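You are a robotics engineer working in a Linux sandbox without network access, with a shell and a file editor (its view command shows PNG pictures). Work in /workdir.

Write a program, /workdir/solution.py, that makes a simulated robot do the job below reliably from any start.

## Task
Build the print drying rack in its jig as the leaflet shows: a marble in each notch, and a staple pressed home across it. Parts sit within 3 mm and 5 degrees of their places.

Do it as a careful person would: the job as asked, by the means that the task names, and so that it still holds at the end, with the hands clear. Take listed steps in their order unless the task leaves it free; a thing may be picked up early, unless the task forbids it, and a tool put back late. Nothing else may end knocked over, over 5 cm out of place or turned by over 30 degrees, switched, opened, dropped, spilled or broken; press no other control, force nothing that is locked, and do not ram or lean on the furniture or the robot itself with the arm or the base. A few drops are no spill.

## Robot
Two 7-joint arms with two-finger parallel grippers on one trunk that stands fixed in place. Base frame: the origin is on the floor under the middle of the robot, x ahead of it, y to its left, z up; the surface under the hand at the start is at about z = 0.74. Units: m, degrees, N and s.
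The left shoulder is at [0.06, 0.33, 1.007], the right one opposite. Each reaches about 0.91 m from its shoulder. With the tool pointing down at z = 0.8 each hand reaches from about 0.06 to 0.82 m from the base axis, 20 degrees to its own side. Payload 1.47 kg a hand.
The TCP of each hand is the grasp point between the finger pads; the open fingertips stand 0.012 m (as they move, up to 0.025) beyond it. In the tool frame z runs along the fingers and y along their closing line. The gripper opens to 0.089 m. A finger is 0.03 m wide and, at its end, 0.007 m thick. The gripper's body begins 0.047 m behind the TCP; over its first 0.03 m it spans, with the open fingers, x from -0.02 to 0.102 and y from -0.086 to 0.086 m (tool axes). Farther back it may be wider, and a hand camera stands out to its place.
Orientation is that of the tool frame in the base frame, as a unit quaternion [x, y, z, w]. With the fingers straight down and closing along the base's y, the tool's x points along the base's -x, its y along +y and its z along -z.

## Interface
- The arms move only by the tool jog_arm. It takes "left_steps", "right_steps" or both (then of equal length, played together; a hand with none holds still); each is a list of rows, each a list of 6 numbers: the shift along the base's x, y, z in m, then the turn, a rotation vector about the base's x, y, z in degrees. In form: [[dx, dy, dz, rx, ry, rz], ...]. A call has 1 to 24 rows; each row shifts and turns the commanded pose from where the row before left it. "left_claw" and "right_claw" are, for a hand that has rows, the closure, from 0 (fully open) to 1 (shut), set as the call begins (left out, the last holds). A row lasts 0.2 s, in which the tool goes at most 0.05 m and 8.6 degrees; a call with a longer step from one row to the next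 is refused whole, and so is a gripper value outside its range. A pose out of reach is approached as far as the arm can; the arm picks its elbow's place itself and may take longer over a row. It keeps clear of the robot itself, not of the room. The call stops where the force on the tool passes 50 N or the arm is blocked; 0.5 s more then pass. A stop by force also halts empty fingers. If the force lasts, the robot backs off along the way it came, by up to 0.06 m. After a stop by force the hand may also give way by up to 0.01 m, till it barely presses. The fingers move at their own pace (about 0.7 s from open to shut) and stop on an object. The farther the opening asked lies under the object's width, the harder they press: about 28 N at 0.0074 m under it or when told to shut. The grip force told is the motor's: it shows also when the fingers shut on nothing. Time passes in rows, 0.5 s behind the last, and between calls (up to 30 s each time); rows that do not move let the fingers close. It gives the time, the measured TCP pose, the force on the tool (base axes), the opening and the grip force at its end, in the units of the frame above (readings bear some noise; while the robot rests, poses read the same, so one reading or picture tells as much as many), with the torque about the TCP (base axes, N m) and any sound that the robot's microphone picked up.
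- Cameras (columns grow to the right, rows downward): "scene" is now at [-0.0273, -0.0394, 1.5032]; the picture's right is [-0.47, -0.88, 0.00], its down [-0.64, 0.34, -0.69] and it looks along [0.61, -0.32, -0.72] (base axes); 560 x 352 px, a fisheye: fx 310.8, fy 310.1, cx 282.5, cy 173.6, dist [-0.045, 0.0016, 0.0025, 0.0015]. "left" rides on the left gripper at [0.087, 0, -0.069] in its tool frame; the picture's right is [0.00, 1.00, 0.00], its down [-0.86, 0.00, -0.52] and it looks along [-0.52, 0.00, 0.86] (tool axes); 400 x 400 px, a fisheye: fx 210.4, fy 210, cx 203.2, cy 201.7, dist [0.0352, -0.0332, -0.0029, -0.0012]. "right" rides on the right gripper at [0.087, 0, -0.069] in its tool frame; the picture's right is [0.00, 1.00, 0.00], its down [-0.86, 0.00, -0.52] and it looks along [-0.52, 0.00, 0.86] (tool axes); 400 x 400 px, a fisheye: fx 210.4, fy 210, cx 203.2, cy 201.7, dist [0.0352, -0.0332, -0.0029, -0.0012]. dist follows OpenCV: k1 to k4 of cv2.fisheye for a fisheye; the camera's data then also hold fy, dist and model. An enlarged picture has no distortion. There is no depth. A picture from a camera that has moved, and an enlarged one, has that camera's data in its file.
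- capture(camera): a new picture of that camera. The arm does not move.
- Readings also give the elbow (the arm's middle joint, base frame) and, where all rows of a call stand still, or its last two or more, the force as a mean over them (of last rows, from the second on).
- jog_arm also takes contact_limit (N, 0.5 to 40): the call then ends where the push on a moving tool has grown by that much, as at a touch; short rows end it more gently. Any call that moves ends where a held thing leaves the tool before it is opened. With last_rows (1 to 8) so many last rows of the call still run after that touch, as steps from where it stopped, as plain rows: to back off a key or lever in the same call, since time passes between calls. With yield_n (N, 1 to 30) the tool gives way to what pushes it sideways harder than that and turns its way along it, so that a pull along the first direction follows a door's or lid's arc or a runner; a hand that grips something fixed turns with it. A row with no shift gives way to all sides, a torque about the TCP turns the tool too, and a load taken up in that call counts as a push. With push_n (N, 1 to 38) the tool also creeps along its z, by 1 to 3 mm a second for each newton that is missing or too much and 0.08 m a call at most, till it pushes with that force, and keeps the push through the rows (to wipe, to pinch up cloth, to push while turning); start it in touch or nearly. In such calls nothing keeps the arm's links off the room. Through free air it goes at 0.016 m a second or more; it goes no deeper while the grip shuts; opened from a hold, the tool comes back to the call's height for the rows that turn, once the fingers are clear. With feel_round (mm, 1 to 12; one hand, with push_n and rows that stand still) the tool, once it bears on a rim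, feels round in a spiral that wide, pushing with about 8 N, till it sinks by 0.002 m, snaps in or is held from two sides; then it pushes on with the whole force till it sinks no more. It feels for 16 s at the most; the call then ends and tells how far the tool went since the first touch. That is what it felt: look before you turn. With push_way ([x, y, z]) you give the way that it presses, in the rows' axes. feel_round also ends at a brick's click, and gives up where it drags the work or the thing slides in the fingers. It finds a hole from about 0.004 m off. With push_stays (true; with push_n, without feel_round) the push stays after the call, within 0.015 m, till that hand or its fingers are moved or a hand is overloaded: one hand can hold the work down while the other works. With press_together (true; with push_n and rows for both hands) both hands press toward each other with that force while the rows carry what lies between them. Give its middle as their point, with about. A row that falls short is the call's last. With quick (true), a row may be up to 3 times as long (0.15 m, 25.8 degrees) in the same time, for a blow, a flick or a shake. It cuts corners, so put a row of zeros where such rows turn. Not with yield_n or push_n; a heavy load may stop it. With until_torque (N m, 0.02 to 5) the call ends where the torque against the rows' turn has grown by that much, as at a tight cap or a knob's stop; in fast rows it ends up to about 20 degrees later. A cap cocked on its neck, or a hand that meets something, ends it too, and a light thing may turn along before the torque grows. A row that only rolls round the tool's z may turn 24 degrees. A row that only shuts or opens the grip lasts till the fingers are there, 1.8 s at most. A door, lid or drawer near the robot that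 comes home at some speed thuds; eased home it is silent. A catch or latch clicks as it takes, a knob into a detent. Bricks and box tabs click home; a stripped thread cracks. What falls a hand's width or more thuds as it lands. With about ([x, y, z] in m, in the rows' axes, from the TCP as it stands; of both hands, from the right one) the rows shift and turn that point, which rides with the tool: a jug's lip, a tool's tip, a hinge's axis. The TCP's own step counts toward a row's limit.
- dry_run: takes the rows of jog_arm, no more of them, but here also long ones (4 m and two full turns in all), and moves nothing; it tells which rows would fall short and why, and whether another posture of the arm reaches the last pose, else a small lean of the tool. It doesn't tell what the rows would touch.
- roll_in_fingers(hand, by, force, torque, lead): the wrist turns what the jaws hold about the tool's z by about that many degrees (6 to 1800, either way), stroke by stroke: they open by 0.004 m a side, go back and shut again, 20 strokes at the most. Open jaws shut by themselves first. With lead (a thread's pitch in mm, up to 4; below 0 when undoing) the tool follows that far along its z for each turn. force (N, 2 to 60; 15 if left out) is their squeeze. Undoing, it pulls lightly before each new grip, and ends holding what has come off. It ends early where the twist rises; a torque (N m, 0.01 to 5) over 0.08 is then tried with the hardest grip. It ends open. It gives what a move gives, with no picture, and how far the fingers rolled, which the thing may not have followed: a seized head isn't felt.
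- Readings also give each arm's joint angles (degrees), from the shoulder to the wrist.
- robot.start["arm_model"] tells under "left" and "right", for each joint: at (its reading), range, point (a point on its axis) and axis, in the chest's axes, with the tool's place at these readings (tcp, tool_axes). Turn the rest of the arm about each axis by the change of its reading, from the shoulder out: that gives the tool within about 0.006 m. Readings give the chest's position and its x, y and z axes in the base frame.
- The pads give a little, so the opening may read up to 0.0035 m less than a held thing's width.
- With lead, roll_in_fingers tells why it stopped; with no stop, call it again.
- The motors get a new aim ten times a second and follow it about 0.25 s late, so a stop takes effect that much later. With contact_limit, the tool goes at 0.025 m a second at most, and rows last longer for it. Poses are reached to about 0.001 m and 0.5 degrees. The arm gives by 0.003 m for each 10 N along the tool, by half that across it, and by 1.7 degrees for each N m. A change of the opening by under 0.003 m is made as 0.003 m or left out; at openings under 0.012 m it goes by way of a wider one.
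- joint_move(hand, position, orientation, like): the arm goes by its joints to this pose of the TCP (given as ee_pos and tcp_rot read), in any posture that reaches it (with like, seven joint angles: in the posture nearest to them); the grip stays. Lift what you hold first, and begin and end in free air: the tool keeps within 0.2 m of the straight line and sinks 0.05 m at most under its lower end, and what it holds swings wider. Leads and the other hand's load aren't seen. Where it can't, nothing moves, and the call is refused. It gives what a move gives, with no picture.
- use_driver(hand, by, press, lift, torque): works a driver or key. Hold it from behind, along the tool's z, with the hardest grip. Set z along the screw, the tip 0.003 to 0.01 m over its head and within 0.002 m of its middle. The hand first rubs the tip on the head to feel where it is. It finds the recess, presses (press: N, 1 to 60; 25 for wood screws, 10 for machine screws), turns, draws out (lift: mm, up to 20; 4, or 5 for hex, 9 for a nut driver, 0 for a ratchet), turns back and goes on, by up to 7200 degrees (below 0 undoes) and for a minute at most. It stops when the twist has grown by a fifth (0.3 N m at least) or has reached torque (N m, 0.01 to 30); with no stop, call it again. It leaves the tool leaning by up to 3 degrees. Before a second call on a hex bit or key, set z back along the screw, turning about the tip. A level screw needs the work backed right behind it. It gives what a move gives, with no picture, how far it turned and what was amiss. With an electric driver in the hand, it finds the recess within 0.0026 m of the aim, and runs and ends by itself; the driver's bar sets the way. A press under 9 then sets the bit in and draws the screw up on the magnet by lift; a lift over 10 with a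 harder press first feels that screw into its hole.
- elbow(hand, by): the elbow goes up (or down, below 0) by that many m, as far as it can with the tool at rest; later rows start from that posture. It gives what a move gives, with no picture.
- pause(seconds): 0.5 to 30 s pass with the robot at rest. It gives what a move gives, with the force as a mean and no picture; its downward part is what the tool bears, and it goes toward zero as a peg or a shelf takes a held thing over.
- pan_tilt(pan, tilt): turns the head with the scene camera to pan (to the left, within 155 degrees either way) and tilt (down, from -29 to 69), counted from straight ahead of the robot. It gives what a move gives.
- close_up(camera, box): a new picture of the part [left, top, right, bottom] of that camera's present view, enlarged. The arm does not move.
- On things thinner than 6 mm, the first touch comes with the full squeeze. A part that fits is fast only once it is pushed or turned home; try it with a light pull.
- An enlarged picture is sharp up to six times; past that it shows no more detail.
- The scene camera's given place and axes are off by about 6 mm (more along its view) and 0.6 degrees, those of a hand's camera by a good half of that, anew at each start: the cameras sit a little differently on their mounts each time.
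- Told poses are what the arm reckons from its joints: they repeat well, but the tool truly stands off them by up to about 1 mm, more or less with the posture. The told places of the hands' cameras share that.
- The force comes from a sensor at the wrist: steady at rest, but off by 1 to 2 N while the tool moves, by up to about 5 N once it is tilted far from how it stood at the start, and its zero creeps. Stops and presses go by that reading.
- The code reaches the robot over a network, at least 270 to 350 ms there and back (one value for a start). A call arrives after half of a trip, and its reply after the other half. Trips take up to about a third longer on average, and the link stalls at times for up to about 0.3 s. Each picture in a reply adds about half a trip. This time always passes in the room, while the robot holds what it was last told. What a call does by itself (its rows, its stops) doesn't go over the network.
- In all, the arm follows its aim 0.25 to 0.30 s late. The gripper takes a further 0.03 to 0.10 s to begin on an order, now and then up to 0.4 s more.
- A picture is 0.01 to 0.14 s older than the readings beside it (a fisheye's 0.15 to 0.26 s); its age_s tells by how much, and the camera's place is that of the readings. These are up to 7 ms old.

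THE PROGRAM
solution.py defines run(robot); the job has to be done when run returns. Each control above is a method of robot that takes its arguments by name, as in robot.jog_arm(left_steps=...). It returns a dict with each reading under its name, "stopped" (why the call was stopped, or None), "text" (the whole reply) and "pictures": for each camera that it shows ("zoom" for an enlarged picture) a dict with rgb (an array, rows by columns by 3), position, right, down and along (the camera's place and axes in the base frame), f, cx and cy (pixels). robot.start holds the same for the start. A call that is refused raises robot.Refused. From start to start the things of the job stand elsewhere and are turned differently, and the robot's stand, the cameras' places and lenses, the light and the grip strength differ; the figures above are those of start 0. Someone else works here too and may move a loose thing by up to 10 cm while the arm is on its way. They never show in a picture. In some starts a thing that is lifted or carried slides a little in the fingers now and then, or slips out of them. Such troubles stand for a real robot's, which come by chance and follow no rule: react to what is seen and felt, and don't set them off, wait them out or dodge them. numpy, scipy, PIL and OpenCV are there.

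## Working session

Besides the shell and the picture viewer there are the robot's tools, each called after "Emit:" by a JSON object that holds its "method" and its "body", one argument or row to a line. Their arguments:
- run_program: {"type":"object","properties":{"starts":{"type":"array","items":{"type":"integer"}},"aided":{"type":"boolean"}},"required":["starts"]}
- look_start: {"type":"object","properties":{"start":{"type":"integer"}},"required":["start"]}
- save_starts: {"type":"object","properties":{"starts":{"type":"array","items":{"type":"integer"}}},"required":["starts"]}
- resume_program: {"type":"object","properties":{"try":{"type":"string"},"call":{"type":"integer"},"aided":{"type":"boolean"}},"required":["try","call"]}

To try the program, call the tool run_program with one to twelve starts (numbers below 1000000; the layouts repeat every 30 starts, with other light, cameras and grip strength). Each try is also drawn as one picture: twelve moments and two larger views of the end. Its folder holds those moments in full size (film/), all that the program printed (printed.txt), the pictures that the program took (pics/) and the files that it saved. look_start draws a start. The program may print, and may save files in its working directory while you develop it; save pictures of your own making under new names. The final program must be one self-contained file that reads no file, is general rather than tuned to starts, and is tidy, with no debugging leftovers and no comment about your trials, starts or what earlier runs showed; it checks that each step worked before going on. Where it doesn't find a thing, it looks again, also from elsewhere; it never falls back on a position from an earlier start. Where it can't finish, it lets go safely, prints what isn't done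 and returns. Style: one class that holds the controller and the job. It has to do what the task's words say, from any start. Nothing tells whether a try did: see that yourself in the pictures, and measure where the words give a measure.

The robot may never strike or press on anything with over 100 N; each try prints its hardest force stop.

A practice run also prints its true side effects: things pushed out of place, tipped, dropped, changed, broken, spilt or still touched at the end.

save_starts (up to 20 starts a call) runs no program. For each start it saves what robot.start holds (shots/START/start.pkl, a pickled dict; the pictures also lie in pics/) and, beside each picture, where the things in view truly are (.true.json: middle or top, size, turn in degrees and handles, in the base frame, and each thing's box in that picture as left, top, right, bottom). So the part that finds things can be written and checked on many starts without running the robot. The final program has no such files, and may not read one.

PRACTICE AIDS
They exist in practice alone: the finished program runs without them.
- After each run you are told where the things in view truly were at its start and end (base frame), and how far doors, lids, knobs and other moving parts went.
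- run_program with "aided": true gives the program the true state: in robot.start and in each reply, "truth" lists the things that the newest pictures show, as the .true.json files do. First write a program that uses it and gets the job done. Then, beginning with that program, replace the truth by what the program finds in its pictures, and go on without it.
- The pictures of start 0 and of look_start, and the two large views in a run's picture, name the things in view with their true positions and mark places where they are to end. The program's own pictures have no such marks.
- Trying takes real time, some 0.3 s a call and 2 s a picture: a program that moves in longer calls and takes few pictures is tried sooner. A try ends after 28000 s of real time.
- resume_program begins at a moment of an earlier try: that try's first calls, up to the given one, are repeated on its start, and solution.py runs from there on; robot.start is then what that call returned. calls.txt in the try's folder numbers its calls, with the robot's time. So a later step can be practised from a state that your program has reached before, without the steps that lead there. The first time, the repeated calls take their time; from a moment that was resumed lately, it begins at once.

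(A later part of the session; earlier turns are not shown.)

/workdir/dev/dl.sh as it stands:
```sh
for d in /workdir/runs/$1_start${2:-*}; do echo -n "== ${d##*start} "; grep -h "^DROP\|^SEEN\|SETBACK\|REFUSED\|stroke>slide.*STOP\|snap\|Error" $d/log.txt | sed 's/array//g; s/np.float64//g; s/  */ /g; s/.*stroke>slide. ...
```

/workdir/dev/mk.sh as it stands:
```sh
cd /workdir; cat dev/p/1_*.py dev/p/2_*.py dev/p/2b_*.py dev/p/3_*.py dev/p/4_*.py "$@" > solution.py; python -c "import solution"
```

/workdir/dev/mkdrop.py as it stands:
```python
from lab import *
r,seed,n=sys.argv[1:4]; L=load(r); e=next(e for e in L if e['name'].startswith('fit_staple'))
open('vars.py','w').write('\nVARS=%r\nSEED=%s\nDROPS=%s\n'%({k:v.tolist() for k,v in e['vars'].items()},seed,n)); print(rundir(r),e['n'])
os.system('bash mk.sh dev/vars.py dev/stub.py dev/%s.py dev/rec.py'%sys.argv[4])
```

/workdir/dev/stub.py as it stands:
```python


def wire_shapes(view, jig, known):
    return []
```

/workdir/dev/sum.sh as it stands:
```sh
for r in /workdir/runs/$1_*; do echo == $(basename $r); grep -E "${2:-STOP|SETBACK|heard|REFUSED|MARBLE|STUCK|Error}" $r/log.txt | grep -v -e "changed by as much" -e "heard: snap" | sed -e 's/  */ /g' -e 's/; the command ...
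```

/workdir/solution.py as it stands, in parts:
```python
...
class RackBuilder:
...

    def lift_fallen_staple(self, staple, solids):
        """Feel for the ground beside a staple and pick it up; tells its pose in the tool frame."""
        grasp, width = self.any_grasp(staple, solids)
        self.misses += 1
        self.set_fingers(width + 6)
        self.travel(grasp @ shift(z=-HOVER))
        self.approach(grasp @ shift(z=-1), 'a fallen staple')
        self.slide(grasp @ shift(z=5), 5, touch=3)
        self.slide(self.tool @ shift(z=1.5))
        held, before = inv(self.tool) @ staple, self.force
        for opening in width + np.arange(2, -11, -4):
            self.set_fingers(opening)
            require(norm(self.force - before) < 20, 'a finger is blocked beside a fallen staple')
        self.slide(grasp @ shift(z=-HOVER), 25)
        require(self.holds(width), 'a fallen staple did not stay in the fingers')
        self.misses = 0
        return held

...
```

Emit:
{"method": "run_program", "body": {
  "starts": [303,313,334,339,342,346,350,352],
  "aided": true
}}

```text
start 303: the program ran to its end; ended at 898 s after 490 calls; force stops 0; side effects: none; picture: runs/040_start303/film.png
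truly, at the start (base frame, m): notched rail middle [0.44, -0.233, 0.753], turned -87.0 degrees; blue marble middle [0.668, -0.122, 0.75], turned -127.0 degrees; blue marble middle [0.515, -0.157, 0.75], turned 145.0 degrees; blue marble middle [0.671, -0.273, 0.75], turned 39.0 degrees; wire staple middle [0.5, -0.005, 0.757], turned -90.0 degrees; wire staple middle [0.545, -0.005, 0.757], turned -90.0 degrees; wire staple middle [0.59, -0.005, 0.757], turned -90.0 degrees; blue bundle middle [0.565, 0.105, 0.748], turned 0.0 degrees; white sample box right front ear middle [0.478, 0.187, 0.741], turned to -0.0 degrees (shut 90.0, open 0.0); white sample box right side middle [0.565, 0.187, 0.741], turned to 0.0 degrees (shut 90.0, open 0.0); white sample box right back ear middle [0.653, 0.187, 0.741], turned to 0.0 degrees (shut 90.0, open 0.0); white sample box wall top middle [0.447, 0.34, 0.741], turned to -0.0 degrees (shut 90.0, open 0.0); white sample box front wall middle [0.477, 0.34, 0.741], turned to -0.0 degrees (shut 90.0, open 0.0); white sample box inner wall middle [0.418, 0.34, 0.741], turned to -0.0 degrees (shut 90.0, open 0.0); white sample box middle [0.565, 0.34, 0.741], turned -90.0 degrees; white sample box right lid wing middle [0.74, 0.199, 0.741], turned to 0.0 degrees (shut 90.0, open 0.0)
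truly, at the end (base frame, m): notched rail middle [0.585, -0.205, 0.762], turned -90.0 degrees; blue marble middle [0.583, -0.202, 0.763], turned -127.0 degrees; blue marble middle [0.583, -0.126, 0.763], turned -125.0 degrees; blue marble middle [0.583, -0.278, 0.763], turned 84.0 degrees; wire staple middle [0.582, -0.281, 0.768], turned -90.0 degrees; wire staple middle [0.535, -0.072, 0.742], turned -116.0 degrees; wire staple middle [0.59, -0.005, 0.757], turned -90.0 degrees; blue bundle middle [0.565, 0.105, 0.748], turned 0.0 degrees; white sample box right front ear middle [0.478, 0.187, 0.741], turned to -0.0 degrees (shut 90.0, open 0.0); white sample box right side middle [0.565, 0.187, 0.741], turned to 0.0 degrees (shut 90.0, open 0.0); white sample box inner wall middle [0.418, 0.34, 0.741], turned to -0.0 degrees (shut 90.0, open 0.0); drying rack leaflet middle [0.836, -0.156, 0.873], turned -99.0 degrees; white sample box wall top middle [0.447, 0.34, 0.741], turned to -0.0 degrees (shut 90.0, open 0.0); white sample box front wall middle [0.477, 0.34, 0.741], turned to -0.0 degrees (shut 90.0, open 0.0); white sample box right back ear middle [0.653, 0.187, 0.741], turned to 0.0 degrees (shut 90.0, open 0.0); white sample box middle [0.565, 0.34, 0.741], turned -90.0 degrees
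truly, parts that move: white sample box right front ear turns from 90 (shut) to 0 (open) degrees: -0 at the start, -0 to -0 on the way, -0 at the end; white sample box right side turns from 90 (shut) to 0 (open) degrees: 0 at the start, 0 to 0 on the way, 0 at the end; white sample box right back ear turns from 90 (shut) to 0 (open) degrees: 0 at the start, 0 to 0 on the way, 0 at the end; white sample box wall top turns from 90 (shut) to 0 (open) degrees: -0 at the start, -0 to -0 on the way, -0 at the end; white sample box front wall turns from 90 (shut) to 0 (open) degrees: -0 at the start, -0 to -0 on the way, -0 at the end; white sample box inner wall turns from 90 (shut) to 0 (open) degrees: -0 at the start, -0 to -0 on the way, -0 at the end; white sample box right lid wing turns from 90 (shut) to 0 (open) degrees: 0 at the start, 0 to 0 on the way, 0 at the end; white sample box left front ear turns from 90 (shut) to 0 (open) degrees: -0 at the start, -0 to -0 on the way, -0 at the end
490;897.5; as a fallen staple did not stay in the fingers. Not done: the middle staple, the left staple, the last check.

start 313: the program ran to its end; ended at 1022 s after 505 calls; force stops 0; side effects: none; picture: runs/040_start313/film.png
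truly, at the start (base frame, m): notched rail middle [0.366, -0.233, 0.753], turned -89.0 degrees; blue marble middle [0.575, -0.479, 0.75], turned -140.0 degrees; blue marble middle [0.523, -0.164, 0.759], turned 7.0 degrees; blue marble middle [0.517, -0.283, 0.759], turned 128.0 degrees; wire staple middle [0.45, -0.005, 0.757], turned -90.0 degrees; wire staple middle [0.495, -0.005, 0.757], turned -90.0 degrees; wire staple middle [0.54, -0.005, 0.757], turned -90.0 degrees; blue bundle middle [0.515, 0.105, 0.748], turned 0.0 degrees; white sample box right front ear middle [0.428, 0.187, 0.741], turned to -0.0 degrees (shut 90.0, open 0.0); white sample box right side middle [0.515, 0.187, 0.741], turned to 0.0 degrees (shut 90.0, open 0.0); white sample box right back ear middle [0.603, 0.187, 0.741], turned to 0.0 degrees (shut 90.0, open 0.0); white sample box right lid wing middle [0.689, 0.199, 0.741], turned to 0.0 degrees (shut 90.0, open 0.0); drying rack leaflet middle [0.768, -0.228, 0.873], turned -94.0 degrees; white sample box front wall middle [0.427, 0.34, 0.741], turned to -0.0 degrees (shut 90.0, open 0.0); white sample box middle [0.515, 0.34, 0.741], turned -90.0 degrees; white sample box wall top middle [0.397, 0.34, 0.741], turned to -0.0 degrees (shut 90.0, open 0.0)
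truly, at the end (base frame, m): notched rail middle [0.535, -0.205, 0.762], turned -90.0 degrees; blue marble middle [0.533, -0.127, 0.763], turned 37.0 degrees; blue marble middle [0.532, -0.203, 0.763], turned 8.0 degrees; blue marble middle [0.532, -0.279, 0.763], turned 158.0 degrees; wire staple middle [0.532, -0.281, 0.768], turned -90.0 degrees; wire staple middle [0.532, -0.205, 0.768], turned -90.0 degrees; wire staple middle [0.532, -0.129, 0.768], turned -90.0 degrees; drying rack leaflet middle [0.768, -0.228, 0.873], turned -94.0 degrees; white sample box inner wall middle [0.368, 0.34, 0.741], turned to -0.0 degrees (shut 90.0, open 0.0); white sample box wall top middle [0.397, 0.34, 0.741], turned to -0.0 degrees (shut 90.0, open 0.0); white sample box front wall middle [0.427, 0.34, 0.741], turned to -0.0 degrees (shut 90.0, open 0.0); white sample box right front ear middle [0.428, 0.187, 0.741], turned to -0.0 degrees (shut 90.0, open 0.0); blue bundle middle [0.515, 0.105, 0.748], turned 0.0 degrees; white sample box middle [0.515, 0.34, 0.741], turned -90.0 degrees; white sample box right side middle [0.515, 0.187, 0.741], turned to 0.0 degrees (shut 90.0, open 0.0); white sample box left front ear middle [0.428, 0.493, 0.741], turned to -0.0 degrees (shut 90.0, open 0.0)
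truly, parts that move: white sample box right front ear turns from 90 (shut) to 0 (open) degrees: -0 at the start, -0 to -0 on the way, -0 at the end; white sample box right side turns from 90 (shut) to 0 (open) degrees: 0 at the start, 0 to 0 on the way, 0 at the end; white sample box right back ear turns from 90 (shut) to 0 (open) degrees: 0 at the start, 0 to 0 on the way, 0 at the end; white sample box right lid wing turns from 90 (shut) to 0 (open) degrees: 0 at the start, 0 to 0 on the way, 0 at the end; white sample box front wall turns from 90 (shut) to 0 (open) degrees: -0 at the start, -0 to -0 on the way, -0 at the end; white sample box wall top turns from 90 (shut) to 0 (open) degrees: -0 at the start, -0 to -0 on the way, -0 at the end; white sample box inner wall turns from 90 (shut) to 0 (open) degrees: -0 at the start, -0 to -0 on the way, -0 at the end; white sample box left front ear turns from 90 (shut) to 0 (open) degrees: -0 at the start, -0 to -0 on the way, -0 at the end
505;1022.1

start 334: the program ran to its end; ended at 1273 s after 641 calls; force stops 0; side effects: none; picture: runs/040_start334/film.png
truly, at the start (base frame, m): notched rail middle [0.471, -0.261, 0.753], turned -95.0 degrees; blue marble middle [0.647, -0.215, 0.75], turned -9.0 degrees; blue marble middle [0.414, -0.472, 0.75], turned 87.0 degrees; blue marble middle [0.572, -0.24, 0.759], turned -35.0 degrees; wire staple middle [0.5, -0.055, 0.757], turned -90.0 degrees; wire staple middle [0.545, -0.055, 0.757], turned -90.0 degrees; wire staple middle [0.59, -0.055, 0.757], turned -90.0 degrees; blue bundle middle [0.565, 0.055, 0.748], turned 0.0 degrees; white sample box right front ear middle [0.478, 0.137, 0.741], turned to -0.0 degrees (shut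 90.0, open 0.0); white sample box right side middle [0.565, 0.137, 0.741], turned to 0.0 degrees (shut 90.0, open 0.0); white sample box right back ear middle [0.653, 0.137, 0.741], turned to 0.0 degrees (shut 90.0, open 0.0); white sample box right lid wing middle [0.74, 0.149, 0.741], turned to 0.0 degrees (shut 90.0, open 0.0); white sample box front wall middle [0.477, 0.29, 0.741], turned to -0.0 degrees (shut 90.0, open 0.0); white sample box wall top middle [0.447, 0.29, 0.741], turned to -0.0 degrees (shut 90.0, open 0.0); white sample box middle [0.565, 0.29, 0.741], turned -90.0 degrees; white sample box inner wall middle [0.418, 0.29, 0.741], turned to -0.0 degrees (shut 90.0, open 0.0)
truly, at the end (base frame, m): notched rail middle [0.585, -0.254, 0.762], turned -90.0 degrees; blue marble middle [0.583, -0.175, 0.763], turned 81.0 degrees; blue marble middle [0.583, -0.328, 0.763], turned -93.0 degrees; blue marble middle [0.583, -0.252, 0.763], turned -60.0 degrees; wire staple middle [0.582, -0.33, 0.768], turned 90.0 degrees; wire staple middle [0.582, -0.254, 0.768], turned 90.0 degrees; wire staple middle [0.582, -0.178, 0.768], turned 90.0 degrees; drying rack leaflet middle [0.841, -0.272, 0.873], turned -77.0 degrees; white sample box inner wall middle [0.418, 0.29, 0.741], turned to -0.0 degrees (shut 90.0, open 0.0); white sample box wall top middle [0.447, 0.29, 0.741], turned to -0.0 degrees (shut 90.0, open 0.0); white sample box front wall middle [0.477, 0.29, 0.741], turned to -0.0 degrees (shut 90.0, open 0.0); blue bundle middle [0.565, 0.055, 0.748], turned 0.0 degrees; white sample box right front ear middle [0.478, 0.137, 0.741], turned to -0.0 degrees (shut 90.0, open 0.0); white sample box middle [0.565, 0.29, 0.741], turned -90.0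 degrees; white sample box left front ear middle [0.478, 0.443, 0.741], turned to -0.0 degrees (shut 90.0, open 0.0); white sample box right side middle [0.565, 0.137, 0.741], turned to 0.0 degrees (shut 90.0, open 0.0)
truly, parts that move: white sample box right front ear turns from 90 (shut) to 0 (open) degrees: -0 at the start, -0 to -0 on the way, -0 at the end; white sample box right side turns from 90 (shut) to 0 (open) degrees: 0 at the start, 0 to 0 on the way, 0 at the end; white sample box right back ear turns from 90 (shut) to 0 (open) degrees: 0 at the start, 0 to 0 on the way, 0 at the end; white sample box right lid wing turns from 90 (shut) to 0 (open) degrees: 0 at the start, 0 to 0 on the way, 0 at the end; white sample box front wall turns from 90 (shut) to 0 (open) degrees: -0 at the start, -0 to -0 on the way, -0 at the end; white sample box wall top turns from 90 (shut) to 0 (open) degrees: -0 at the start, -0 to -0 on the way, -0 at the end; white sample box inner wall turns from 90 (shut) to 0 (open) degrees: -0 at the start, -0 to -0 on the way, -0 at the end; white sample box left front ear turns from 90 (shut) to 0 (open) degrees: -0 at the start, -0 to -0 on the way, -0 at the end
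641;1273.2;a staple did not stay in the fingers

start 339: the program ran to its end; ended at 2877 s after 1561 calls; force stops 1, the hardest at 78 N; side effects: none; picture: runs/040_start339/film.png
truly, at the start (base frame, m): notched rail middle [0.475, -0.229, 0.753], turned -97.0 degrees; blue marble middle [0.382, -0.252, 0.75], turned -11.0 degrees; blue marble middle [0.4, -0.29, 0.75], turned -118.0 degrees; blue marble middle [0.557, -0.403, 0.764], turned 142.0 degrees; wire staple middle [0.5, -0.005, 0.757], turned -90.0 degrees; wire staple middle [0.545, -0.005, 0.757], turned -90.0 degrees; wire staple middle [0.59, -0.005, 0.757], turned -90.0 degrees; blue bundle middle [0.565, 0.105, 0.748], turned 0.0 degrees; white sample box right side middle [0.565, 0.187, 0.741], turned to 0.0 degrees (shut 90.0, open 0.0); white sample box right front ear middle [0.478, 0.187, 0.741], turned to -0.0 degrees (shut 90.0, open 0.0); white sample box right back ear middle [0.653, 0.187, 0.741], turned to 0.0 degrees (shut 90.0, open 0.0); white sample box right lid wing middle [0.74, 0.199, 0.741], turned to 0.0 degrees (shut 90.0, open 0.0); white sample box middle [0.565, 0.34, 0.741], turned -90.0 degrees; white sample box front wall middle [0.477, 0.34, 0.741], turned to -0.0 degrees (shut 90.0, open 0.0); white sample box wall top middle [0.447, 0.34, 0.741], turned to -0.0 degrees (shut 90.0, open 0.0); white sample box back wall middle [0.654, 0.34, 0.741], turned to -0.0 degrees (shut 90.0, open 0.0)
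truly, at the end (base frame, m): notched rail middle [0.585, -0.205, 0.762], turned -90.0 degrees; blue marble middle [0.586, -0.126, 0.763], turned -13.0 degrees; blue marble middle [0.583, -0.202, 0.763], turned -119.0 degrees; blue marble middle [0.584, -0.278, 0.763], turned -157.0 degrees; wire staple middle [0.582, -0.281, 0.768], turned -90.0 degrees; wire staple middle [0.547, -0.218, 0.751], turned -90.0 degrees; wire staple middle [0.59, -0.005, 0.757], turned -90.0 degrees; blue bundle middle [0.565, 0.105, 0.748], turned 0.0 degrees; drying rack leaflet middle [0.84, -0.206, 0.873], turned -85.0 degrees; white sample box inner wall middle [0.418, 0.34, 0.741], turned to -0.0 degrees (shut 90.0, open 0.0); white sample box wall top middle [0.447, 0.34, 0.741], turned to -0.0 degrees (shut 90.0, open 0.0); white sample box right side middle [0.565, 0.187, 0.741], turned to 0.0 degrees (shut 90.0, open 0.0); white sample box front wall middle [0.477, 0.34, 0.741], turned to -0.0 degrees (shut 90.0, open 0.0); white sample box right back ear middle [0.653, 0.187, 0.741], turned to 0.0 degrees (shut 90.0, open 0.0); white sample box right front ear middle [0.478, 0.187, 0.741], turned to -0.0 degrees (shut 90.0, open 0.0); white sample box right lid wing middle [0.74, 0.199, 0.741], turned to 0.0 degrees (shut 90.0, open 0.0)
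truly, parts that move: white sample box right side turns from 90 (shut) to 0 (open) degrees: 0 at the start, 0 to 0 on the way, 0 at the end; white sample box right front ear turns from 90 (shut) to 0 (open) degrees: -0 at the start, -0 to -0 on the way, -0 at the end; white sample box right back ear turns from 90 (shut) to 0 (open) degrees: 0 at the start, 0 to 0 on the way, 0 at the end; white sample box right lid wing turns from 90 (shut) to 0 (open) degrees: 0 at the start, 0 to 0 on the way, 0 at the end; white sample box front wall turns from 90 (shut) to 0 (open) degrees: -0 at the start, -0 to -0 on the way, -0 at the end; white sample box wall top turns from 90 (shut) to 0 (open) degrees: -0 at the start, -0 to -0 on the way, -0 at the end; white sample box back wall turns from 90 (shut) to 0 (open) degrees: -0 at the start, -0 to -0 on the way, -0 at the end; white sample box inner wall turns from 90 (shut) to 0 (open) degrees: -0 at the start, -0 to -0 on the way, -0 at the end
1561;2876.5; as a staple is lost. Not done: the middle staple, the left staple, the last check.

start 342: the program ran to its end; ended at 664 s after 397 calls; force stops 1, the hardest at 50 N; side effects: none; picture: runs/040_start342/film.png
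truly, at the start (base frame, m): notched rail middle [0.312, -0.181, 0.753], turned -100.0 degrees; blue marble middle [0.304, -0.39, 0.75], turned -66.0 degrees; blue marble middle [0.56, -0.119, 0.75], turned 95.0 degrees; blue marble middle [0.526, -0.383, 0.75], turned -63.0 degrees; wire staple middle [0.35, -0.005, 0.757], turned -90.0 degrees; wire staple middle [0.395, -0.005, 0.757], turned -90.0 degrees; wire staple middle [0.44, -0.005, 0.757], turned -90.0 degrees; drying rack leaflet middle [0.69, -0.24, 0.873], turned -81.0 degrees; blue bundle middle [0.415, 0.105, 0.748], turned 0.0 degrees; white sample box right side middle [0.415, 0.187, 0.741], turned to 0.0 degrees (shut 90.0, open 0.0); white sample box right front ear middle [0.328, 0.187, 0.741], turned to -0.0 degrees (shut 90.0, open 0.0); white sample box right back ear middle [0.503, 0.187, 0.741], turned to 0.0 degrees (shut 90.0, open 0.0); white sample box right lid wing middle [0.59, 0.199, 0.741], turned to 0.0 degrees (shut 90.0, open 0.0); white sample box middle [0.415, 0.34, 0.741], turned -90.0 degrees; white sample box front wall middle [0.327, 0.34, 0.741], turned to -0.0 degrees (shut 90.0, open 0.0); white sample box wall top middle [0.297, 0.34, 0.741], turned to -0.0 degrees (shut 90.0, open 0.0)
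truly, at the end (base frame, m): notched rail middle [0.435, -0.206, 0.762], turned -90.0 degrees; blue marble middle [0.439, -0.207, 0.763], turned 81.0 degrees; blue marble middle [0.433, -0.127, 0.763], turned 170.0 degrees; blue marble middle [0.433, -0.279, 0.763], turned -18.0 degrees; wire staple middle [0.425, -0.218, 0.772], turned -100.0 degrees; drying rack leaflet middle [0.69, -0.24, 0.873], turned -81.0 degrees; white sample box middle [0.415, 0.34, 0.741], turned -90.0 degrees; white sample box front wall middle [0.327, 0.34, 0.741], turned to -0.0 degrees (shut 90.0, open 0.0); white sample box right side middle [0.415, 0.187, 0.741], turned to 0.0 degrees (shut 90.0, open 0.0); white sample box right front ear middle [0.328, 0.187, 0.741], turned to -0.0 degrees (shut 90.0, open 0.0); white sample box wall top middle [0.297, 0.34, 0.741], turned to -0.0 degrees (shut 90.0, open 0.0); blue bundle middle [0.415, 0.105, 0.748], turned 0.0 degrees; white sample box inner wall middle [0.268, 0.34, 0.741], turned to -0.0 degrees (shut 90.0, open 0.0); white sample box back wall middle [0.504, 0.34, 0.741], turned to -0.0 degrees (shut 90.0, open 0.0); white sample box right back ear middle [0.503, 0.187, 0.741], turned to 0.0 degrees (shut 90.0, open 0.0); white sample box lid middle [0.587, 0.34, 0.741], turned to -0.0 degrees (shut 90.0, open 0.0)
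truly, parts that move: white sample box right side turns from 90 (shut) to 0 (open) degrees: 0 at the start, 0 to 0 on the way, 0 at the end; white sample box right front ear turns from 90 (shut) to 0 (open) degrees: -0 at the start, -0 to -0 on the way, -0 at the end; white sample box right back ear turns from 90 (shut) to 0 (open) degrees: 0 at the start, 0 to 0 on the way, 0 at the end; white sample box right lid wing turns from 90 (shut) to 0 (open) degrees: 0 at the start, 0 to 0 on the way, 0 at the end; white sample box front wall turns from 90 (shut) to 0 (open) degrees: -0 at the start, -0 to -0 on the way, -0 at the end; white sample box wall top turns from 90 (shut) to 0 (open) degrees: -0 at the start, -0 to -0 on the way, -0 at the end; white sample box inner wall turns from 90 (shut) to 0 (open) degrees: -0 at the start, -0 to -0 on the way, -0 at the end; white sample box back wall turns from 90 (shut) to 0 (open) degrees: -0 at the start, -0 to -0 on the way, -0 at the end
397;663.7; as a fallen staple did not stay in the fingers. Not done: the right staple, the middle staple, the left staple, the last check.

start 346: the program ran to its end; ended at 948 s after 473 calls; force stops 0; side effects: none; picture: runs/040_start346/film.png
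truly, at the start (base frame, m): notched rail middle [0.431, -0.186, 0.753], turned -102.0 degrees; blue marble middle [0.598, -0.236, 0.75], turned -179.0 degrees; blue marble middle [0.335, -0.322, 0.75], turned -73.0 degrees; blue marble middle [0.517, -0.362, 0.75], turned -72.0 degrees; wire staple middle [0.45, -0.005, 0.757], turned -90.0 degrees; wire staple middle [0.495, -0.005, 0.757], turned -90.0 degrees; blue bundle middle [0.515, 0.105, 0.748], turned 0.0 degrees; white sample box right front ear middle [0.428, 0.187, 0.741], turned to -0.0 degrees (shut 90.0, open 0.0); white sample box right side middle [0.515, 0.187, 0.741], turned to 0.0 degrees (shut 90.0, open 0.0); white sample box right back ear middle [0.603, 0.187, 0.741], turned to 0.0 degrees (shut 90.0, open 0.0); white sample box wall top middle [0.397, 0.34, 0.741], turned to -0.0 degrees (shut 90.0, open 0.0); white sample box inner wall middle [0.368, 0.34, 0.741], turned to -0.0 degrees (shut 90.0, open 0.0); white sample box front wall middle [0.427, 0.34, 0.741], turned to -0.0 degrees (shut 90.0, open 0.0)
truly, at the end (base frame, m): notched rail middle [0.536, -0.205, 0.762], turned -90.0 degrees; blue marble middle [0.534, -0.201, 0.763], turned -89.0 degrees; blue marble middle [0.533, -0.278, 0.763], turned -73.0 degrees; blue marble middle [0.534, -0.127, 0.763], turned -65.0 degrees; wire staple middle [0.533, -0.281, 0.768], turned -90.0 degrees; wire staple middle [0.533, -0.205, 0.768], turned -90.0 degrees; wire staple middle [0.533, -0.129, 0.768], turned -90.0 degrees; drying rack leaflet middle [0.766, -0.18, 0.873], turned -79.0 degrees; white sample box inner wall middle [0.368, 0.34, 0.741], turned to -0.0 degrees (shut 90.0, open 0.0); white sample box wall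 top middle [0.397, 0.34, 0.741], turned to -0.0 degrees (shut 90.0, open 0.0); white sample box front wall middle [0.427, 0.34, 0.741], turned to -0.0 degrees (shut 90.0, open 0.0); white sample box right front ear middle [0.428, 0.187, 0.741], turned to -0.0 degrees (shut 90.0, open 0.0); blue bundle middle [0.515, 0.105, 0.748], turned 0.0 degrees; white sample box middle [0.515, 0.34, 0.741], turned -90.0 degrees; white sample box right side middle [0.515, 0.187, 0.741], turned to 0.0 degrees (shut 90.0, open 0.0); white sample box left front ear middle [0.428, 0.493, 0.741], turned to -0.0 degrees (shut 90.0, open 0.0)
truly, parts that move: white sample box right front ear turns from 90 (shut) to 0 (open) degrees: -0 at the start, -0 to -0 on the way, -0 at the end; white sample box right side turns from 90 (shut) to 0 (open) degrees: 0 at the start, 0 to 0 on the way, 0 at the end; white sample box right back ear turns from 90 (shut) to 0 (open) degrees: 0 at the start, 0 to 0 on the way, 0 at the end; white sample box wall top turns from 90 (shut) to 0 (open) degrees: -0 at the start, -0 to -0 on the way, -0 at the end; white sample box inner wall turns from 90 (shut) to 0 (open) degrees: -0 at the start, -0 to -0 on the way, -0 at the end; white sample box front wall turns from 90 (shut) to 0 (open) degrees: -0 at the start, -0 to -0 on the way, -0 at the end; white sample box left front ear turns from 90 (shut) to 0 (open) degrees: -0 at the start, -0 to -0 on the way, -0 at the end; white sample box back wall turns from 90 (shut) to 0 (open) degrees: -0 at the start, -0 to -0 on the way, -0 at the end
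473;948.1;the rail is no longer where it was

start 350: the program ran to its end; ended at 1285 s after 635 calls; force stops 3, the hardest at 50 N; side effects: none; picture: runs/040_start350/film.png
truly, at the start (base frame, m): notched rail middle [0.547, -0.254, 0.753], turned -90.0 degrees; blue marble middle [0.495, -0.415, 0.75], turned 178.0 degrees; blue marble middle [0.439, -0.192, 0.75], turned 146.0 degrees; blue marble middle [0.697, -0.522, 0.75], turned -47.0 degrees; white sample box right front ear middle [0.528, 0.137, 0.741], turned to -0.0 degrees (shut 90.0, open 0.0); blue bundle middle [0.615, 0.055, 0.748], turned 0.0 degrees; white sample box right side middle [0.615, 0.137, 0.741], turned to 0.0 degrees (shut 90.0, open 0.0); white sample box inner wall middle [0.468, 0.29, 0.741], turned to -0.0 degrees (shut 90.0, open 0.0); white sample box wall top middle [0.497, 0.29, 0.741], turned to -0.0 degrees (shut 90.0, open 0.0); white sample box front wall middle [0.527, 0.29, 0.741], turned to -0.0 degrees (shut 90.0, open 0.0)
truly, at the end (base frame, m): notched rail middle [0.635, -0.254, 0.762], turned -90.0 degrees; blue marble middle [0.633, -0.252, 0.763], turned 133.0 degrees; blue marble middle [0.633, -0.327, 0.763], turned 146.0 degrees; blue marble middle [0.634, -0.177, 0.763], turned 136.0 degrees; wire staple middle [0.567, -0.115, 0.742], turned -65.0 degrees; blue bundle middle [0.615, 0.055, 0.748], turned 0.0 degrees; white sample box right front ear middle [0.528, 0.137, 0.741], turned to -0.0 degrees (shut 90.0, open 0.0); white sample box right side middle [0.615, 0.137, 0.741], turned to 0.0 degrees (shut 90.0, open 0.0); white sample box inner wall middle [0.468, 0.29, 0.741], turned to -0.0 degrees (shut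 90.0, open 0.0); white sample box wall top middle [0.497, 0.29, 0.741], turned to -0.0 degrees (shut 90.0, open 0.0); white sample box right back ear middle [0.703, 0.137, 0.741], turned to 0.0 degrees (shut 90.0, open 0.0); drying rack leaflet middle [0.886, -0.211, 0.873], turned -103.0 degrees; white sample box front wall middle [0.527, 0.29, 0.741], turned to -0.0 degrees (shut 90.0, open 0.0); white sample box left front ear middle [0.528, 0.443, 0.741], turned to -0.0 degrees (shut 90.0, open 0.0); white sample box right lid wing middle [0.789, 0.149, 0.741], turned to 0.0 degrees (shut 90.0, open 0.0); white sample box middle [0.615, 0.29, 0.741], turned -90.0 degrees
truly, parts that move: white sample box right front ear turns from 90 (shut) to 0 (open) degrees: -0 at the start, -0 to -0 on the way, -0 at the end; white sample box right side turns from 90 (shut) to 0 (open) degrees: 0 at the start, 0 to 0 on the way, 0 at the end; white sample box inner wall turns from 90 (shut) to 0 (open) degrees: -0 at the start, -0 to -0 on the way, -0 at the end; white sample box wall top turns from 90 (shut) to 0 (open) degrees: -0 at the start, -0 to -0 on the way, -0 at the end; white sample box front wall turns from 90 (shut) to 0 (open) degrees: -0 at the start, -0 to -0 on the way, -0 at the end; white sample box left front ear turns from 90 (shut) to 0 (open) degrees: -0 at the start, -0 to -0 on the way, -0 at the end; white sample box left side turns from 90 (shut) to 0 (open) degrees: 0 at the start, 0 to 0 on the way, 0 at the end; white sample box right back ear turns from 90 (shut) to 0 (open) degrees: 0 at the start, 0 to 0 on the way, 0 at the end
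635;1285.0; as a fallen staple did not stay in the fingers. Not done: the left staple, the last check.

start 352: the program ran to its end; ended at 944 s after 532 calls; force stops 0; side effects: none; picture: runs/040_start352/film.png
truly, at the start (base frame, m): notched rail middle [0.408, -0.122, 0.753], turned -88.0 degrees; blue marble middle [0.651, -0.354, 0.75], turned -52.0 degrees; blue marble middle [0.486, -0.265, 0.75], turned 161.0 degrees; blue marble middle [0.558, -0.459, 0.764], turned -112.0 degrees; wire staple middle [0.5, -0.055, 0.757], turned -90.0 degrees; wire staple middle [0.545, -0.055, 0.757], turned -90.0 degrees; wire staple middle [0.59, -0.055, 0.757], turned -90.0 degrees; white sample box right front ear middle [0.478, 0.137, 0.741], turned to -0.0 degrees (shut 90.0, open 0.0); blue bundle middle [0.565, 0.055, 0.748], turned 0.0 degrees; white sample box right side middle [0.565, 0.137, 0.741], turned to 0.0 degrees (shut 90.0, open 0.0); white sample box wall top middle [0.447, 0.29, 0.741], turned to -0.0 degrees (shut 90.0, open 0.0); white sample box right back ear middle [0.653, 0.137, 0.741], turned to 0.0 degrees (shut 90.0, open 0.0); white sample box front wall middle [0.477, 0.29, 0.741], turned to -0.0 degrees (shut 90.0, open 0.0); white sample box inner wall middle [0.418, 0.29, 0.741], turned to -0.0 degrees (shut 90.0, open 0.0); white sample box middle [0.565, 0.29, 0.741], turned -90.0 degrees; white sample box back wall middle [0.653, 0.29, 0.741], turned to -0.0 degrees (shut 90.0, open 0.0)
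truly, at the end (base frame, m): notched rail middle [0.585, -0.255, 0.762], turned -90.0 degrees; blue marble middle [0.583, -0.176, 0.763], turned 38.0 degrees; blue marble middle [0.583, -0.253, 0.763], turned 163.0 degrees; blue marble middle [0.583, -0.328, 0.763], turned -22.0 degrees; wire staple middle [0.582, -0.331, 0.768], turned -90.0 degrees; wire staple middle [0.573, -0.267, 0.771], turned -66.0 degrees; wire staple middle [0.59, -0.055, 0.757], turned -90.0 degrees; drying rack leaflet middle [0.842, -0.294, 0.873], turned -100.0 degrees; white sample box inner wall middle [0.418, 0.29, 0.741], turned to -0.0 degrees (shut 90.0, open 0.0); white sample box wall top middle [0.447, 0.29, 0.741], turned to -0.0 degrees (shut 90.0, open 0.0); white sample box front wall middle [0.477, 0.29, 0.741], turned to -0.0 degrees (shut 90.0, open 0.0); blue bundle middle [0.565, 0.055, 0.748], turned 0.0 degrees; white sample box right front ear middle [0.478, 0.137, 0.741], turned to -0.0 degrees (shut 90.0, open 0.0); white sample box middle [0.565, 0.29, 0.741], turned -90.0 degrees; white sample box left front ear middle [0.478, 0.443, 0.741], turned to -0.0 degrees (shut 90.0, open 0.0); white sample box right side middle [0.565, 0.137, 0.741], turned to 0.0 degrees (shut 90.0, open 0.0)
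truly, parts that move: white sample box right front ear turns from 90 (shut) to 0 (open) degrees: -0 at the start, -0 to -0 on the way, -0 at the end; white sample box right side turns from 90 (shut) to 0 (open) degrees: 0 at the start, 0 to 0 on the way, 0 at the end; white sample box wall top turns from 90 (shut) to 0 (open) degrees: -0 at the start, -0 to -0 on the way, -0 at the end; white sample box right back ear turns from 90 (shut) to 0 (open) degrees: 0 at the start, 0 to 0 on the way, 0 at the end; white sample box front wall turns from 90 (shut) to 0 (open) degrees: -0 at the start, -0 to -0 on the way, -0 at the end; white sample box inner wall turns from 90 (shut) to 0 (open) degrees: -0 at the start, -0 to -0 on the way, -0 at the end; white sample box back wall turns from 90 (shut) to 0 (open) degrees: -0 at the start, -0 to -0 on the way, -0 at the end; white sample box left front ear turns from 90 (shut) to 0 (open) degrees: -0 at the start, -0 to -0 on the way, -0 at the end
532;944.0; as a fallen staple did not stay in the fingers. Not done: the middle staple, the left staple, the last check.
```

```bash
cd /workdir/runs; cp ../dev/solution_033.py ../solution.py; bash ../dev/dl.sh 040 | sed 's/None err None;/-/g; s/a fallen staple did not stay in the fingers/notstay/g; s/\.0,/,/g' | cut -c1-1100; c(){ sed 's/fit_staple>//g; s/fetch_staple>//; s/stopped in row//; s/lift_fallen_staple/lift/; s/(right hand): the//' | cut -c1-140; }; echo; grep -B9 -A1 "passed its limit" 040_start339/log.txt | c;  grep -h -B3 "passed its limit" 040_start342/log.txt 040_start350/log.txt | c
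```

```text
== 303 [-200, -84, 16], 0 err 1, 2.3;DROP 3;[ -9, -44, 10], 90 err 3, 1.9;w 51.0 0;[189, -71, 8], 40 err 7, 1.9;snap;DROP 4;[-123, -47, 6], 90 err 8, 2.2;w 51.0 16;!notstay;[-133, -47, 1], 90 err 5, 1.2;w 3.0 0;!notstay;[-134, -48, 1], 90 err 5, 1.9;w 3.0 10;!notstay;[-133, -48, 1], 90 err 3, 0.7;w 3.0 10;!notstay;[-133, -47, 1], 90 err 6, 0.8;w 3.0 0;!notstay;[-134, -49, 1], 90 err 5, 0.9;w 3.0 10;!notstay;[-134, -48, 1], 90 err 4, 2.1;w 3.0 10;!notstay;
== 313 [-200, -85, 16], 0 err 0, 1.7;DROP 4;[-147, -80, 10], 90 err 1, 0.7;w 3.0 13;[189, -74, 8], 40 err 4, 1.1;snap;DROP 4;[-41, -61, 1], 90 err 6, 0.5;w 51.0 0;[188, -72, 8], 40 err 9, 2.4;DROP 1;[-199, -38, 18], 90 err 25, 2.8;w 51.0 0;[188, -71, 8], 40 err 6, 1.7;snap;DROP 2;[-200, 1, 18], 90 err 5, 0.5;w 51.0 0;[188, -71, 8], 40 err 8, 1.9;snap;
== 334 [-200, -83, 16], 0 err 1, 1.5;DROP 1;[-204, -88, 18], 90 err 3, 1.9;w 51.0 0;[190, -71, 8], 40 err 2, 1.1;snap;DROP 2;[-205, -28, 18], 90 err 12, 1.0;w 51.0 0;!the arm was stopped on its way;-[ 7, 4, 28], 90 err 7, 2.9;w 3.0 2;[189, -59, 8], 40 err 2, 0.9;DROP 1;[-202, -38, 18], 90 err 6, 1.7;w 51.0 0;!the arm was stopped on its way;[160, -58, 9], 90 err 1, 0.8;w 3.0 39;[188, -71, 8], 40 err 6, 1.4;!a staple did not stay in the fingers;[188, -55, 15], 90 err 1, 1.2;w 51.0 0;[189, -72, 8], 40 err 2, 1.0;snap;DROP 1;-[-203, 2, 18], 90 err 8, 1.9;w 51.0 0;[189, -71, 8], 40 err 2, 1.1;snap;
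== 339 [-201, -85, 16], 0 err 1, 1.3;DROP 2;[-202, -71, 18], 90 err 13, 2.5;w 51.0 0;[187, -71, 8], 40 err 7, 1.3;snap;DROP 2;[-208, -41, 18], 90 err 13, 1.9;w 51.0 0;[187, -72, 8], 40 err 6, 2.1;DROP 4;-----------------------------------[-18, -40, 10], 90 err 4, 1.9;w 51.0 0;!notstay;---------------[76, -3, 27], 0 err None;------------------------------------------
== 342 [-202, -83, 16], 0 err 2, 1.3;DROP 3;[ 11, -14, 32], 38 err 28, 4.9;w 3.0 28;!notstay;[ 13, -14, 32], 35 err 24, 4.5;w 3.0 27;!notstay;[ 11, -13, 32], 40 err 32, 4.9;w 3.0 27;!notstay;[ 11, -11, 31], 41 err 32, 5.0;w 3.0 27;!notstay;[ 14, -11, 32], 36 err 26, 4.6;w 3.0 28;!notstay;[ 11, -10, 31], 42 err 34, 5.6;w 3.0 27;!notstay;[12, -9, 31], 44 err 36, 5.8;w 3.0 27;!notstay;
== 346 !the rail is no longer where it was;[-200, -85, 17], 0 err 2, 1.0;DROP 4;[ 7, -64, 2], 90 err 9, 2.1;w 51.0 0;[190, -71, 9], 40 err 3, 0.4;snap;DROP 1;[-191, -25, 19], 90 err 22, 2.7;w 51.0 0;[189, -70, 9], 40 err 3, 0.8;DROP 4;[-46, -46, 11], 90 err 13, 2.0;w 51.0 0;[188, -69, 9], 40 err 2, 0.6;snap;DROP 2;[-201, 0, 19], 90 err 13, 2.1;w 51.0 0;[190, -69, 9], 40 err 4, 1.1;snap;
== 350 [-200, -84, 17], 0 err 0, 1.2;DROP 1;[-205, -69, 19], 90 err 16, 1.7;w 51.0 0;[189, -58, 9], 40 err 6, 0.8;snap;DROP 1;[-200, -41, 19], 90 err 4, 1.5;w 51.0 0;[189, -59, 9], 40 err 5, 0.6;DROP 1;[-195, -58, 19], 90 err 1, 1.3;w 51.0 0;[189, -60, 9], 40 err 6, 0.9;snap;DROP 3;[-131, -70, 2], 90 err 6, 1.6;w 3.0 0;!notstay;[-132, -68, 2], 90 err 6, 1.9;w 3.0 0;!notstay;[-132, -68, 2], 90 err 3, 1.7;w 3.0 0;!notstay;[-132, -68, 2], 90 err 3, 0.9;w 3.0 0;!notstay;[-133, -68, 2], 90 err 8, 1.3;w 3.0 0;!notstay;[-137, -68, 2], 90 err 7, 1.8;w 3.0 0;!notstay;[-138, -69, 2], 90 err 4, 1.0;w 3.0 0;!notstay;
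== 352 [-200, -85, 16], 0 err 1, 1.4;DROP 2;[-194, -84, 27], 2 err 2, 1.6;snap;DROP 1;[-192, -42, 27], 0 err 2, 0.4;DROP 4;[ 11, -14, 31], 49 err 42, 6.2;w 3.0 27;!notstay;[ 11, -12, 30], 55 err 0, 2.1;w 3.0 27;!notstay;[ 12, -12, 30], 55 err 2, 1.9;w 3.0 28;!notstay;[ 12, -12, 30], 56 err 1, 1.5;w 3.0 28;!notstay;[ 12, -12, 30], 55 err 3, 1.7;w 3.0 27;!notstay;[ 12, -12, 30], 55 err 2, 1.8;w 3.0 28;!notstay;[ 12, -12, 30], 55 err 0, 1.8;w 3.0 28;!notstay;

#765 t1485.0 lift>set_fingers [ 570.  -187.8  840.5] F [-0.7  0.5  1.4] w 56.8 0.1 
#766 t1489.6 lift>travel>swing [ 537.9 -189.6  834.7] F [-0.5  0.5  1.3] w 56.8 0.0 
#767 t1493.1 lift>approach>slide [ 538.5 -189.4  775.3] F [-0.3  0.6  1.2] w 56.8 0.1 
#768 t1495.6 lift>slide [ 538.4 -190.   770.5] F [-0.5  0.6  1.6] w 56.8 0.2 STOP  8  force on the tool changed by as much as was asked; the
#769 t1496.9 lift>slide [ 538.4 -189.9  770.4] F [-1.3  0.4  3.9] w 57.2 0.6 
#770 t1499.2 lift>set_fingers [ 539.2 -189.8  771.3] F [-1.8  0.6  7.5] w 51.2 7.2 
#771 t1500.9 lift>set_fingers [ 539.  -191.1  771.6] F [ 0.1 -0.4  7.3] w 50.8 18.2 
#772 t1502.3 lift>set_fingers [ 539.  -190.9  771.6] F [-0.3 -0.7  7.4] w 50.8 18.6 
#773 t1503.6 lift>set_fingers [ 539.  -190.8  771.6] F [-1.2 -0.8  8.4] w 50.8 27.0 
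#774 t1505.0 lift>slide [ 538.2 -190.2  773.9] F [-0.6  0.6  1.3] w 40.4 0.1 STOP  3  force on the tool passed its limit at 78 N (the readin
SETBACK a fallen staple did not stay in the fingers
#390 t651.5 lift>slide [ 421.2 -203.1  799.9] F [-0.1 -1.5  1.5] w 8.9 0.1 STOP  6  force on the tool changed by as much as was asked; the c
#391 t652.8 lift>slide [ 421.1 -203.   799.8] F [0.9 0.1 3.9] w 8.9 0.1 
#392 t654.1 lift>set_fingers [ 420.7 -203.4  799.6] F [-1.2  0.4  4.4] w 5.3 0.5 
#393 t655.1 lift>set_fingers [ 420.2 -204.2  800.4] F [ 0.  -1.2  2.6] w 0.0 0.1 STOP  1  force on the tool passed its limit at 50 N (the re
--
#487 t1028.5 lift>slide [ 558.7 -127.   765. ] F [-0.2 -0.2 -0.1] w 8.9 0.1 STOP  8  force on the tool changed by as much as was asked; the 
#488 t1029.8 lift>slide [ 558.8 -127.1  764.9] F [-0.7 -0.4  2.3] w 8.9 0.5 
#489 t1031.5 lift>set_fingers [ 558.2 -127.9  764.5] F [-2.5 -1.5  4.5] w 4.3 0.3 
#490 t1032.8 lift>set_fingers [ 559.6 -128.1  766.7] F [-0.3 -0.6  4.3] w 0.0 21.7 STOP  1  force on the tool passed its limit at 50 N (the 
--
#522 t1087.3 lift>approach>slide [ 559.2 -126.9  768.7] F [-0.4 -0.2 -0.2] w 8.4 0.1 
#523 t1089.4 lift>slide [ 559.4 -126.8  764.8] F [-0.4 -0.5  0.2] w 8.9 0.1 STOP  6  force on the tool changed by as much as was asked; the 
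#524 t1090.7 lift>slide [ 559.4 -126.8  764.8] F [-0.9 -0.5  2.4] w 8.9 0.6 
#525 t1092.0 lift>set_fingers [ 559.2 -127.1  764.5] F [-0.5  0.2  0.6] w 3.1 1.0 STOP  1  force on the tool passed its limit at 50 N (the r
--
#592 t1208.5 lift>approach>slide [ 558.4 -123.3  769.7] F [-0.4 -0.2 -0.2] w 8.9 0.1 
#593 t1211.0 lift>slide [ 558.6 -123.1  765. ] F [-0.6 -0.1  0.1] w 9.1 0.1 STOP  8  force on the tool changed by as much as was asked; the 
#594 t1212.3 lift>slide [ 558.8 -123.1  764.9] F [-0.9 -0.2  2.4] w 9.1 0.7 
#595 t1213.9 lift>set_fingers [ 558.9 -123.5  767. ] F [-0.7  0.   2.4] w 0.0 19.3 STOP  2  force on the tool passed its limit at 50 N (the 
```

```bash
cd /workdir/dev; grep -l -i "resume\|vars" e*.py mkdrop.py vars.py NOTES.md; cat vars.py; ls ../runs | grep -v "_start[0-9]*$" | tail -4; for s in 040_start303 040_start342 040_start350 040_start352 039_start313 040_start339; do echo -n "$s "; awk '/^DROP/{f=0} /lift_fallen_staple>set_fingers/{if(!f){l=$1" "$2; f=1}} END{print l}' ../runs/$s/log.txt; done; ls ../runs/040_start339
```

```text
e7.py
e9.py
mkdrop.py
vars.py

VARS={'mount_error': [[0.9999941362542305, -0.00335744316996611, -0.0006745609800480123, -1.2768370909142104], [0.0033562831165661927, 0.9999928995288078, -0.001713550585525091, -0.08595765064590274], [0.0006803093390569786, 0.001711276520071661, 0.9999983043544999, -0.009058580658873617], [0.0, 0.0, 0.0, 1.0]], 'jig': [[-0.00198652660552115, 0.999998026854076, 0.0, 585.6547901466556], [-0.999998026854076, -0.0019865266055211495, 0.0, -254.89371449117434], [0.0, 0.0, 1.0, 740.8540167402881], [0.0, 0.0, 0.0, 1.0]], 'rail': [[-0.000898308542241193, 0.9999844038651021, 0.005512265262055192, 585.3990110021676], [-0.9999951485646382, -0.0008818500160886394, -0.002987505269729357, -255.3736096954448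], [-0.002982597684984134, -0.005514922221160364, 0.9999803446788064, 774.9462963024794], [0.0, 0.0, 0.0, 1.0]], 'leaflet': [[0.12863062285765428, 0.875612571753383, 0.46557146288263707, 723.1954187346631], [-0.9916925747746889, 0.11357409882011033, 0.06038841953510548, -306.0116205457401], [0.0, -0.4694715627858908, 0.882947592858927, 740.8540167402881], [0.0, 0.0, 0.0, 1.0]], 'staple_block': [[-0.0010688426498204789, 0.9999994287875317, 0.0, 545.0982338381936], [-0.9999994287875318, -0.0010688426498204786, 0.0, -55.90476522161457], [0.0, 0.0, 0.9999999999999999, 740.8540167402881], [0.0, 0.0, 0.0, 1.0]], 'dimple_block': [[-0.0015560023202810058, 0.9999987894276569, 0.0, 544.7258380549348], [-0.9999987894276569, -0.0015560023202810054, 0.0, -444.0345073814126], [0.0, 0.0, 1.0, 740.8540167402881], [0.0, 0.0, 0.0, 1.0]], 'marbles': [[583.7826050885577, -250.967672655174, 762.9681336861386], [583.6204506055406, -326.991628817275, 762.7419011083286]], 'camera': [[0.001979099625236417, -0.8557291431182409, -0.5174202516164154, 87.50028739942513], [0.9999980306926124, 0.0017699301902584068, 0.0008977516462504807, -0.01260057479879606], [0.00014756547740807938, -0.5174210093968381, 0.8557309607926938, -68.80028739942509], [0.0, 0.0, 0.0, 1.0]]}
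SEED=1
DROPS=3
040_start303 #263 t516.0
040_start342 #174 t296.5
040_start350 #414 t895.6
040_start352 #284 t527.0
039_start313 #223 t369.7
040_start339 #765 t1485.0
S.pkl
calls.pkl
calls.txt
film
film.png
log.txt
out.pkl
pics
printed.txt
solution.py
```

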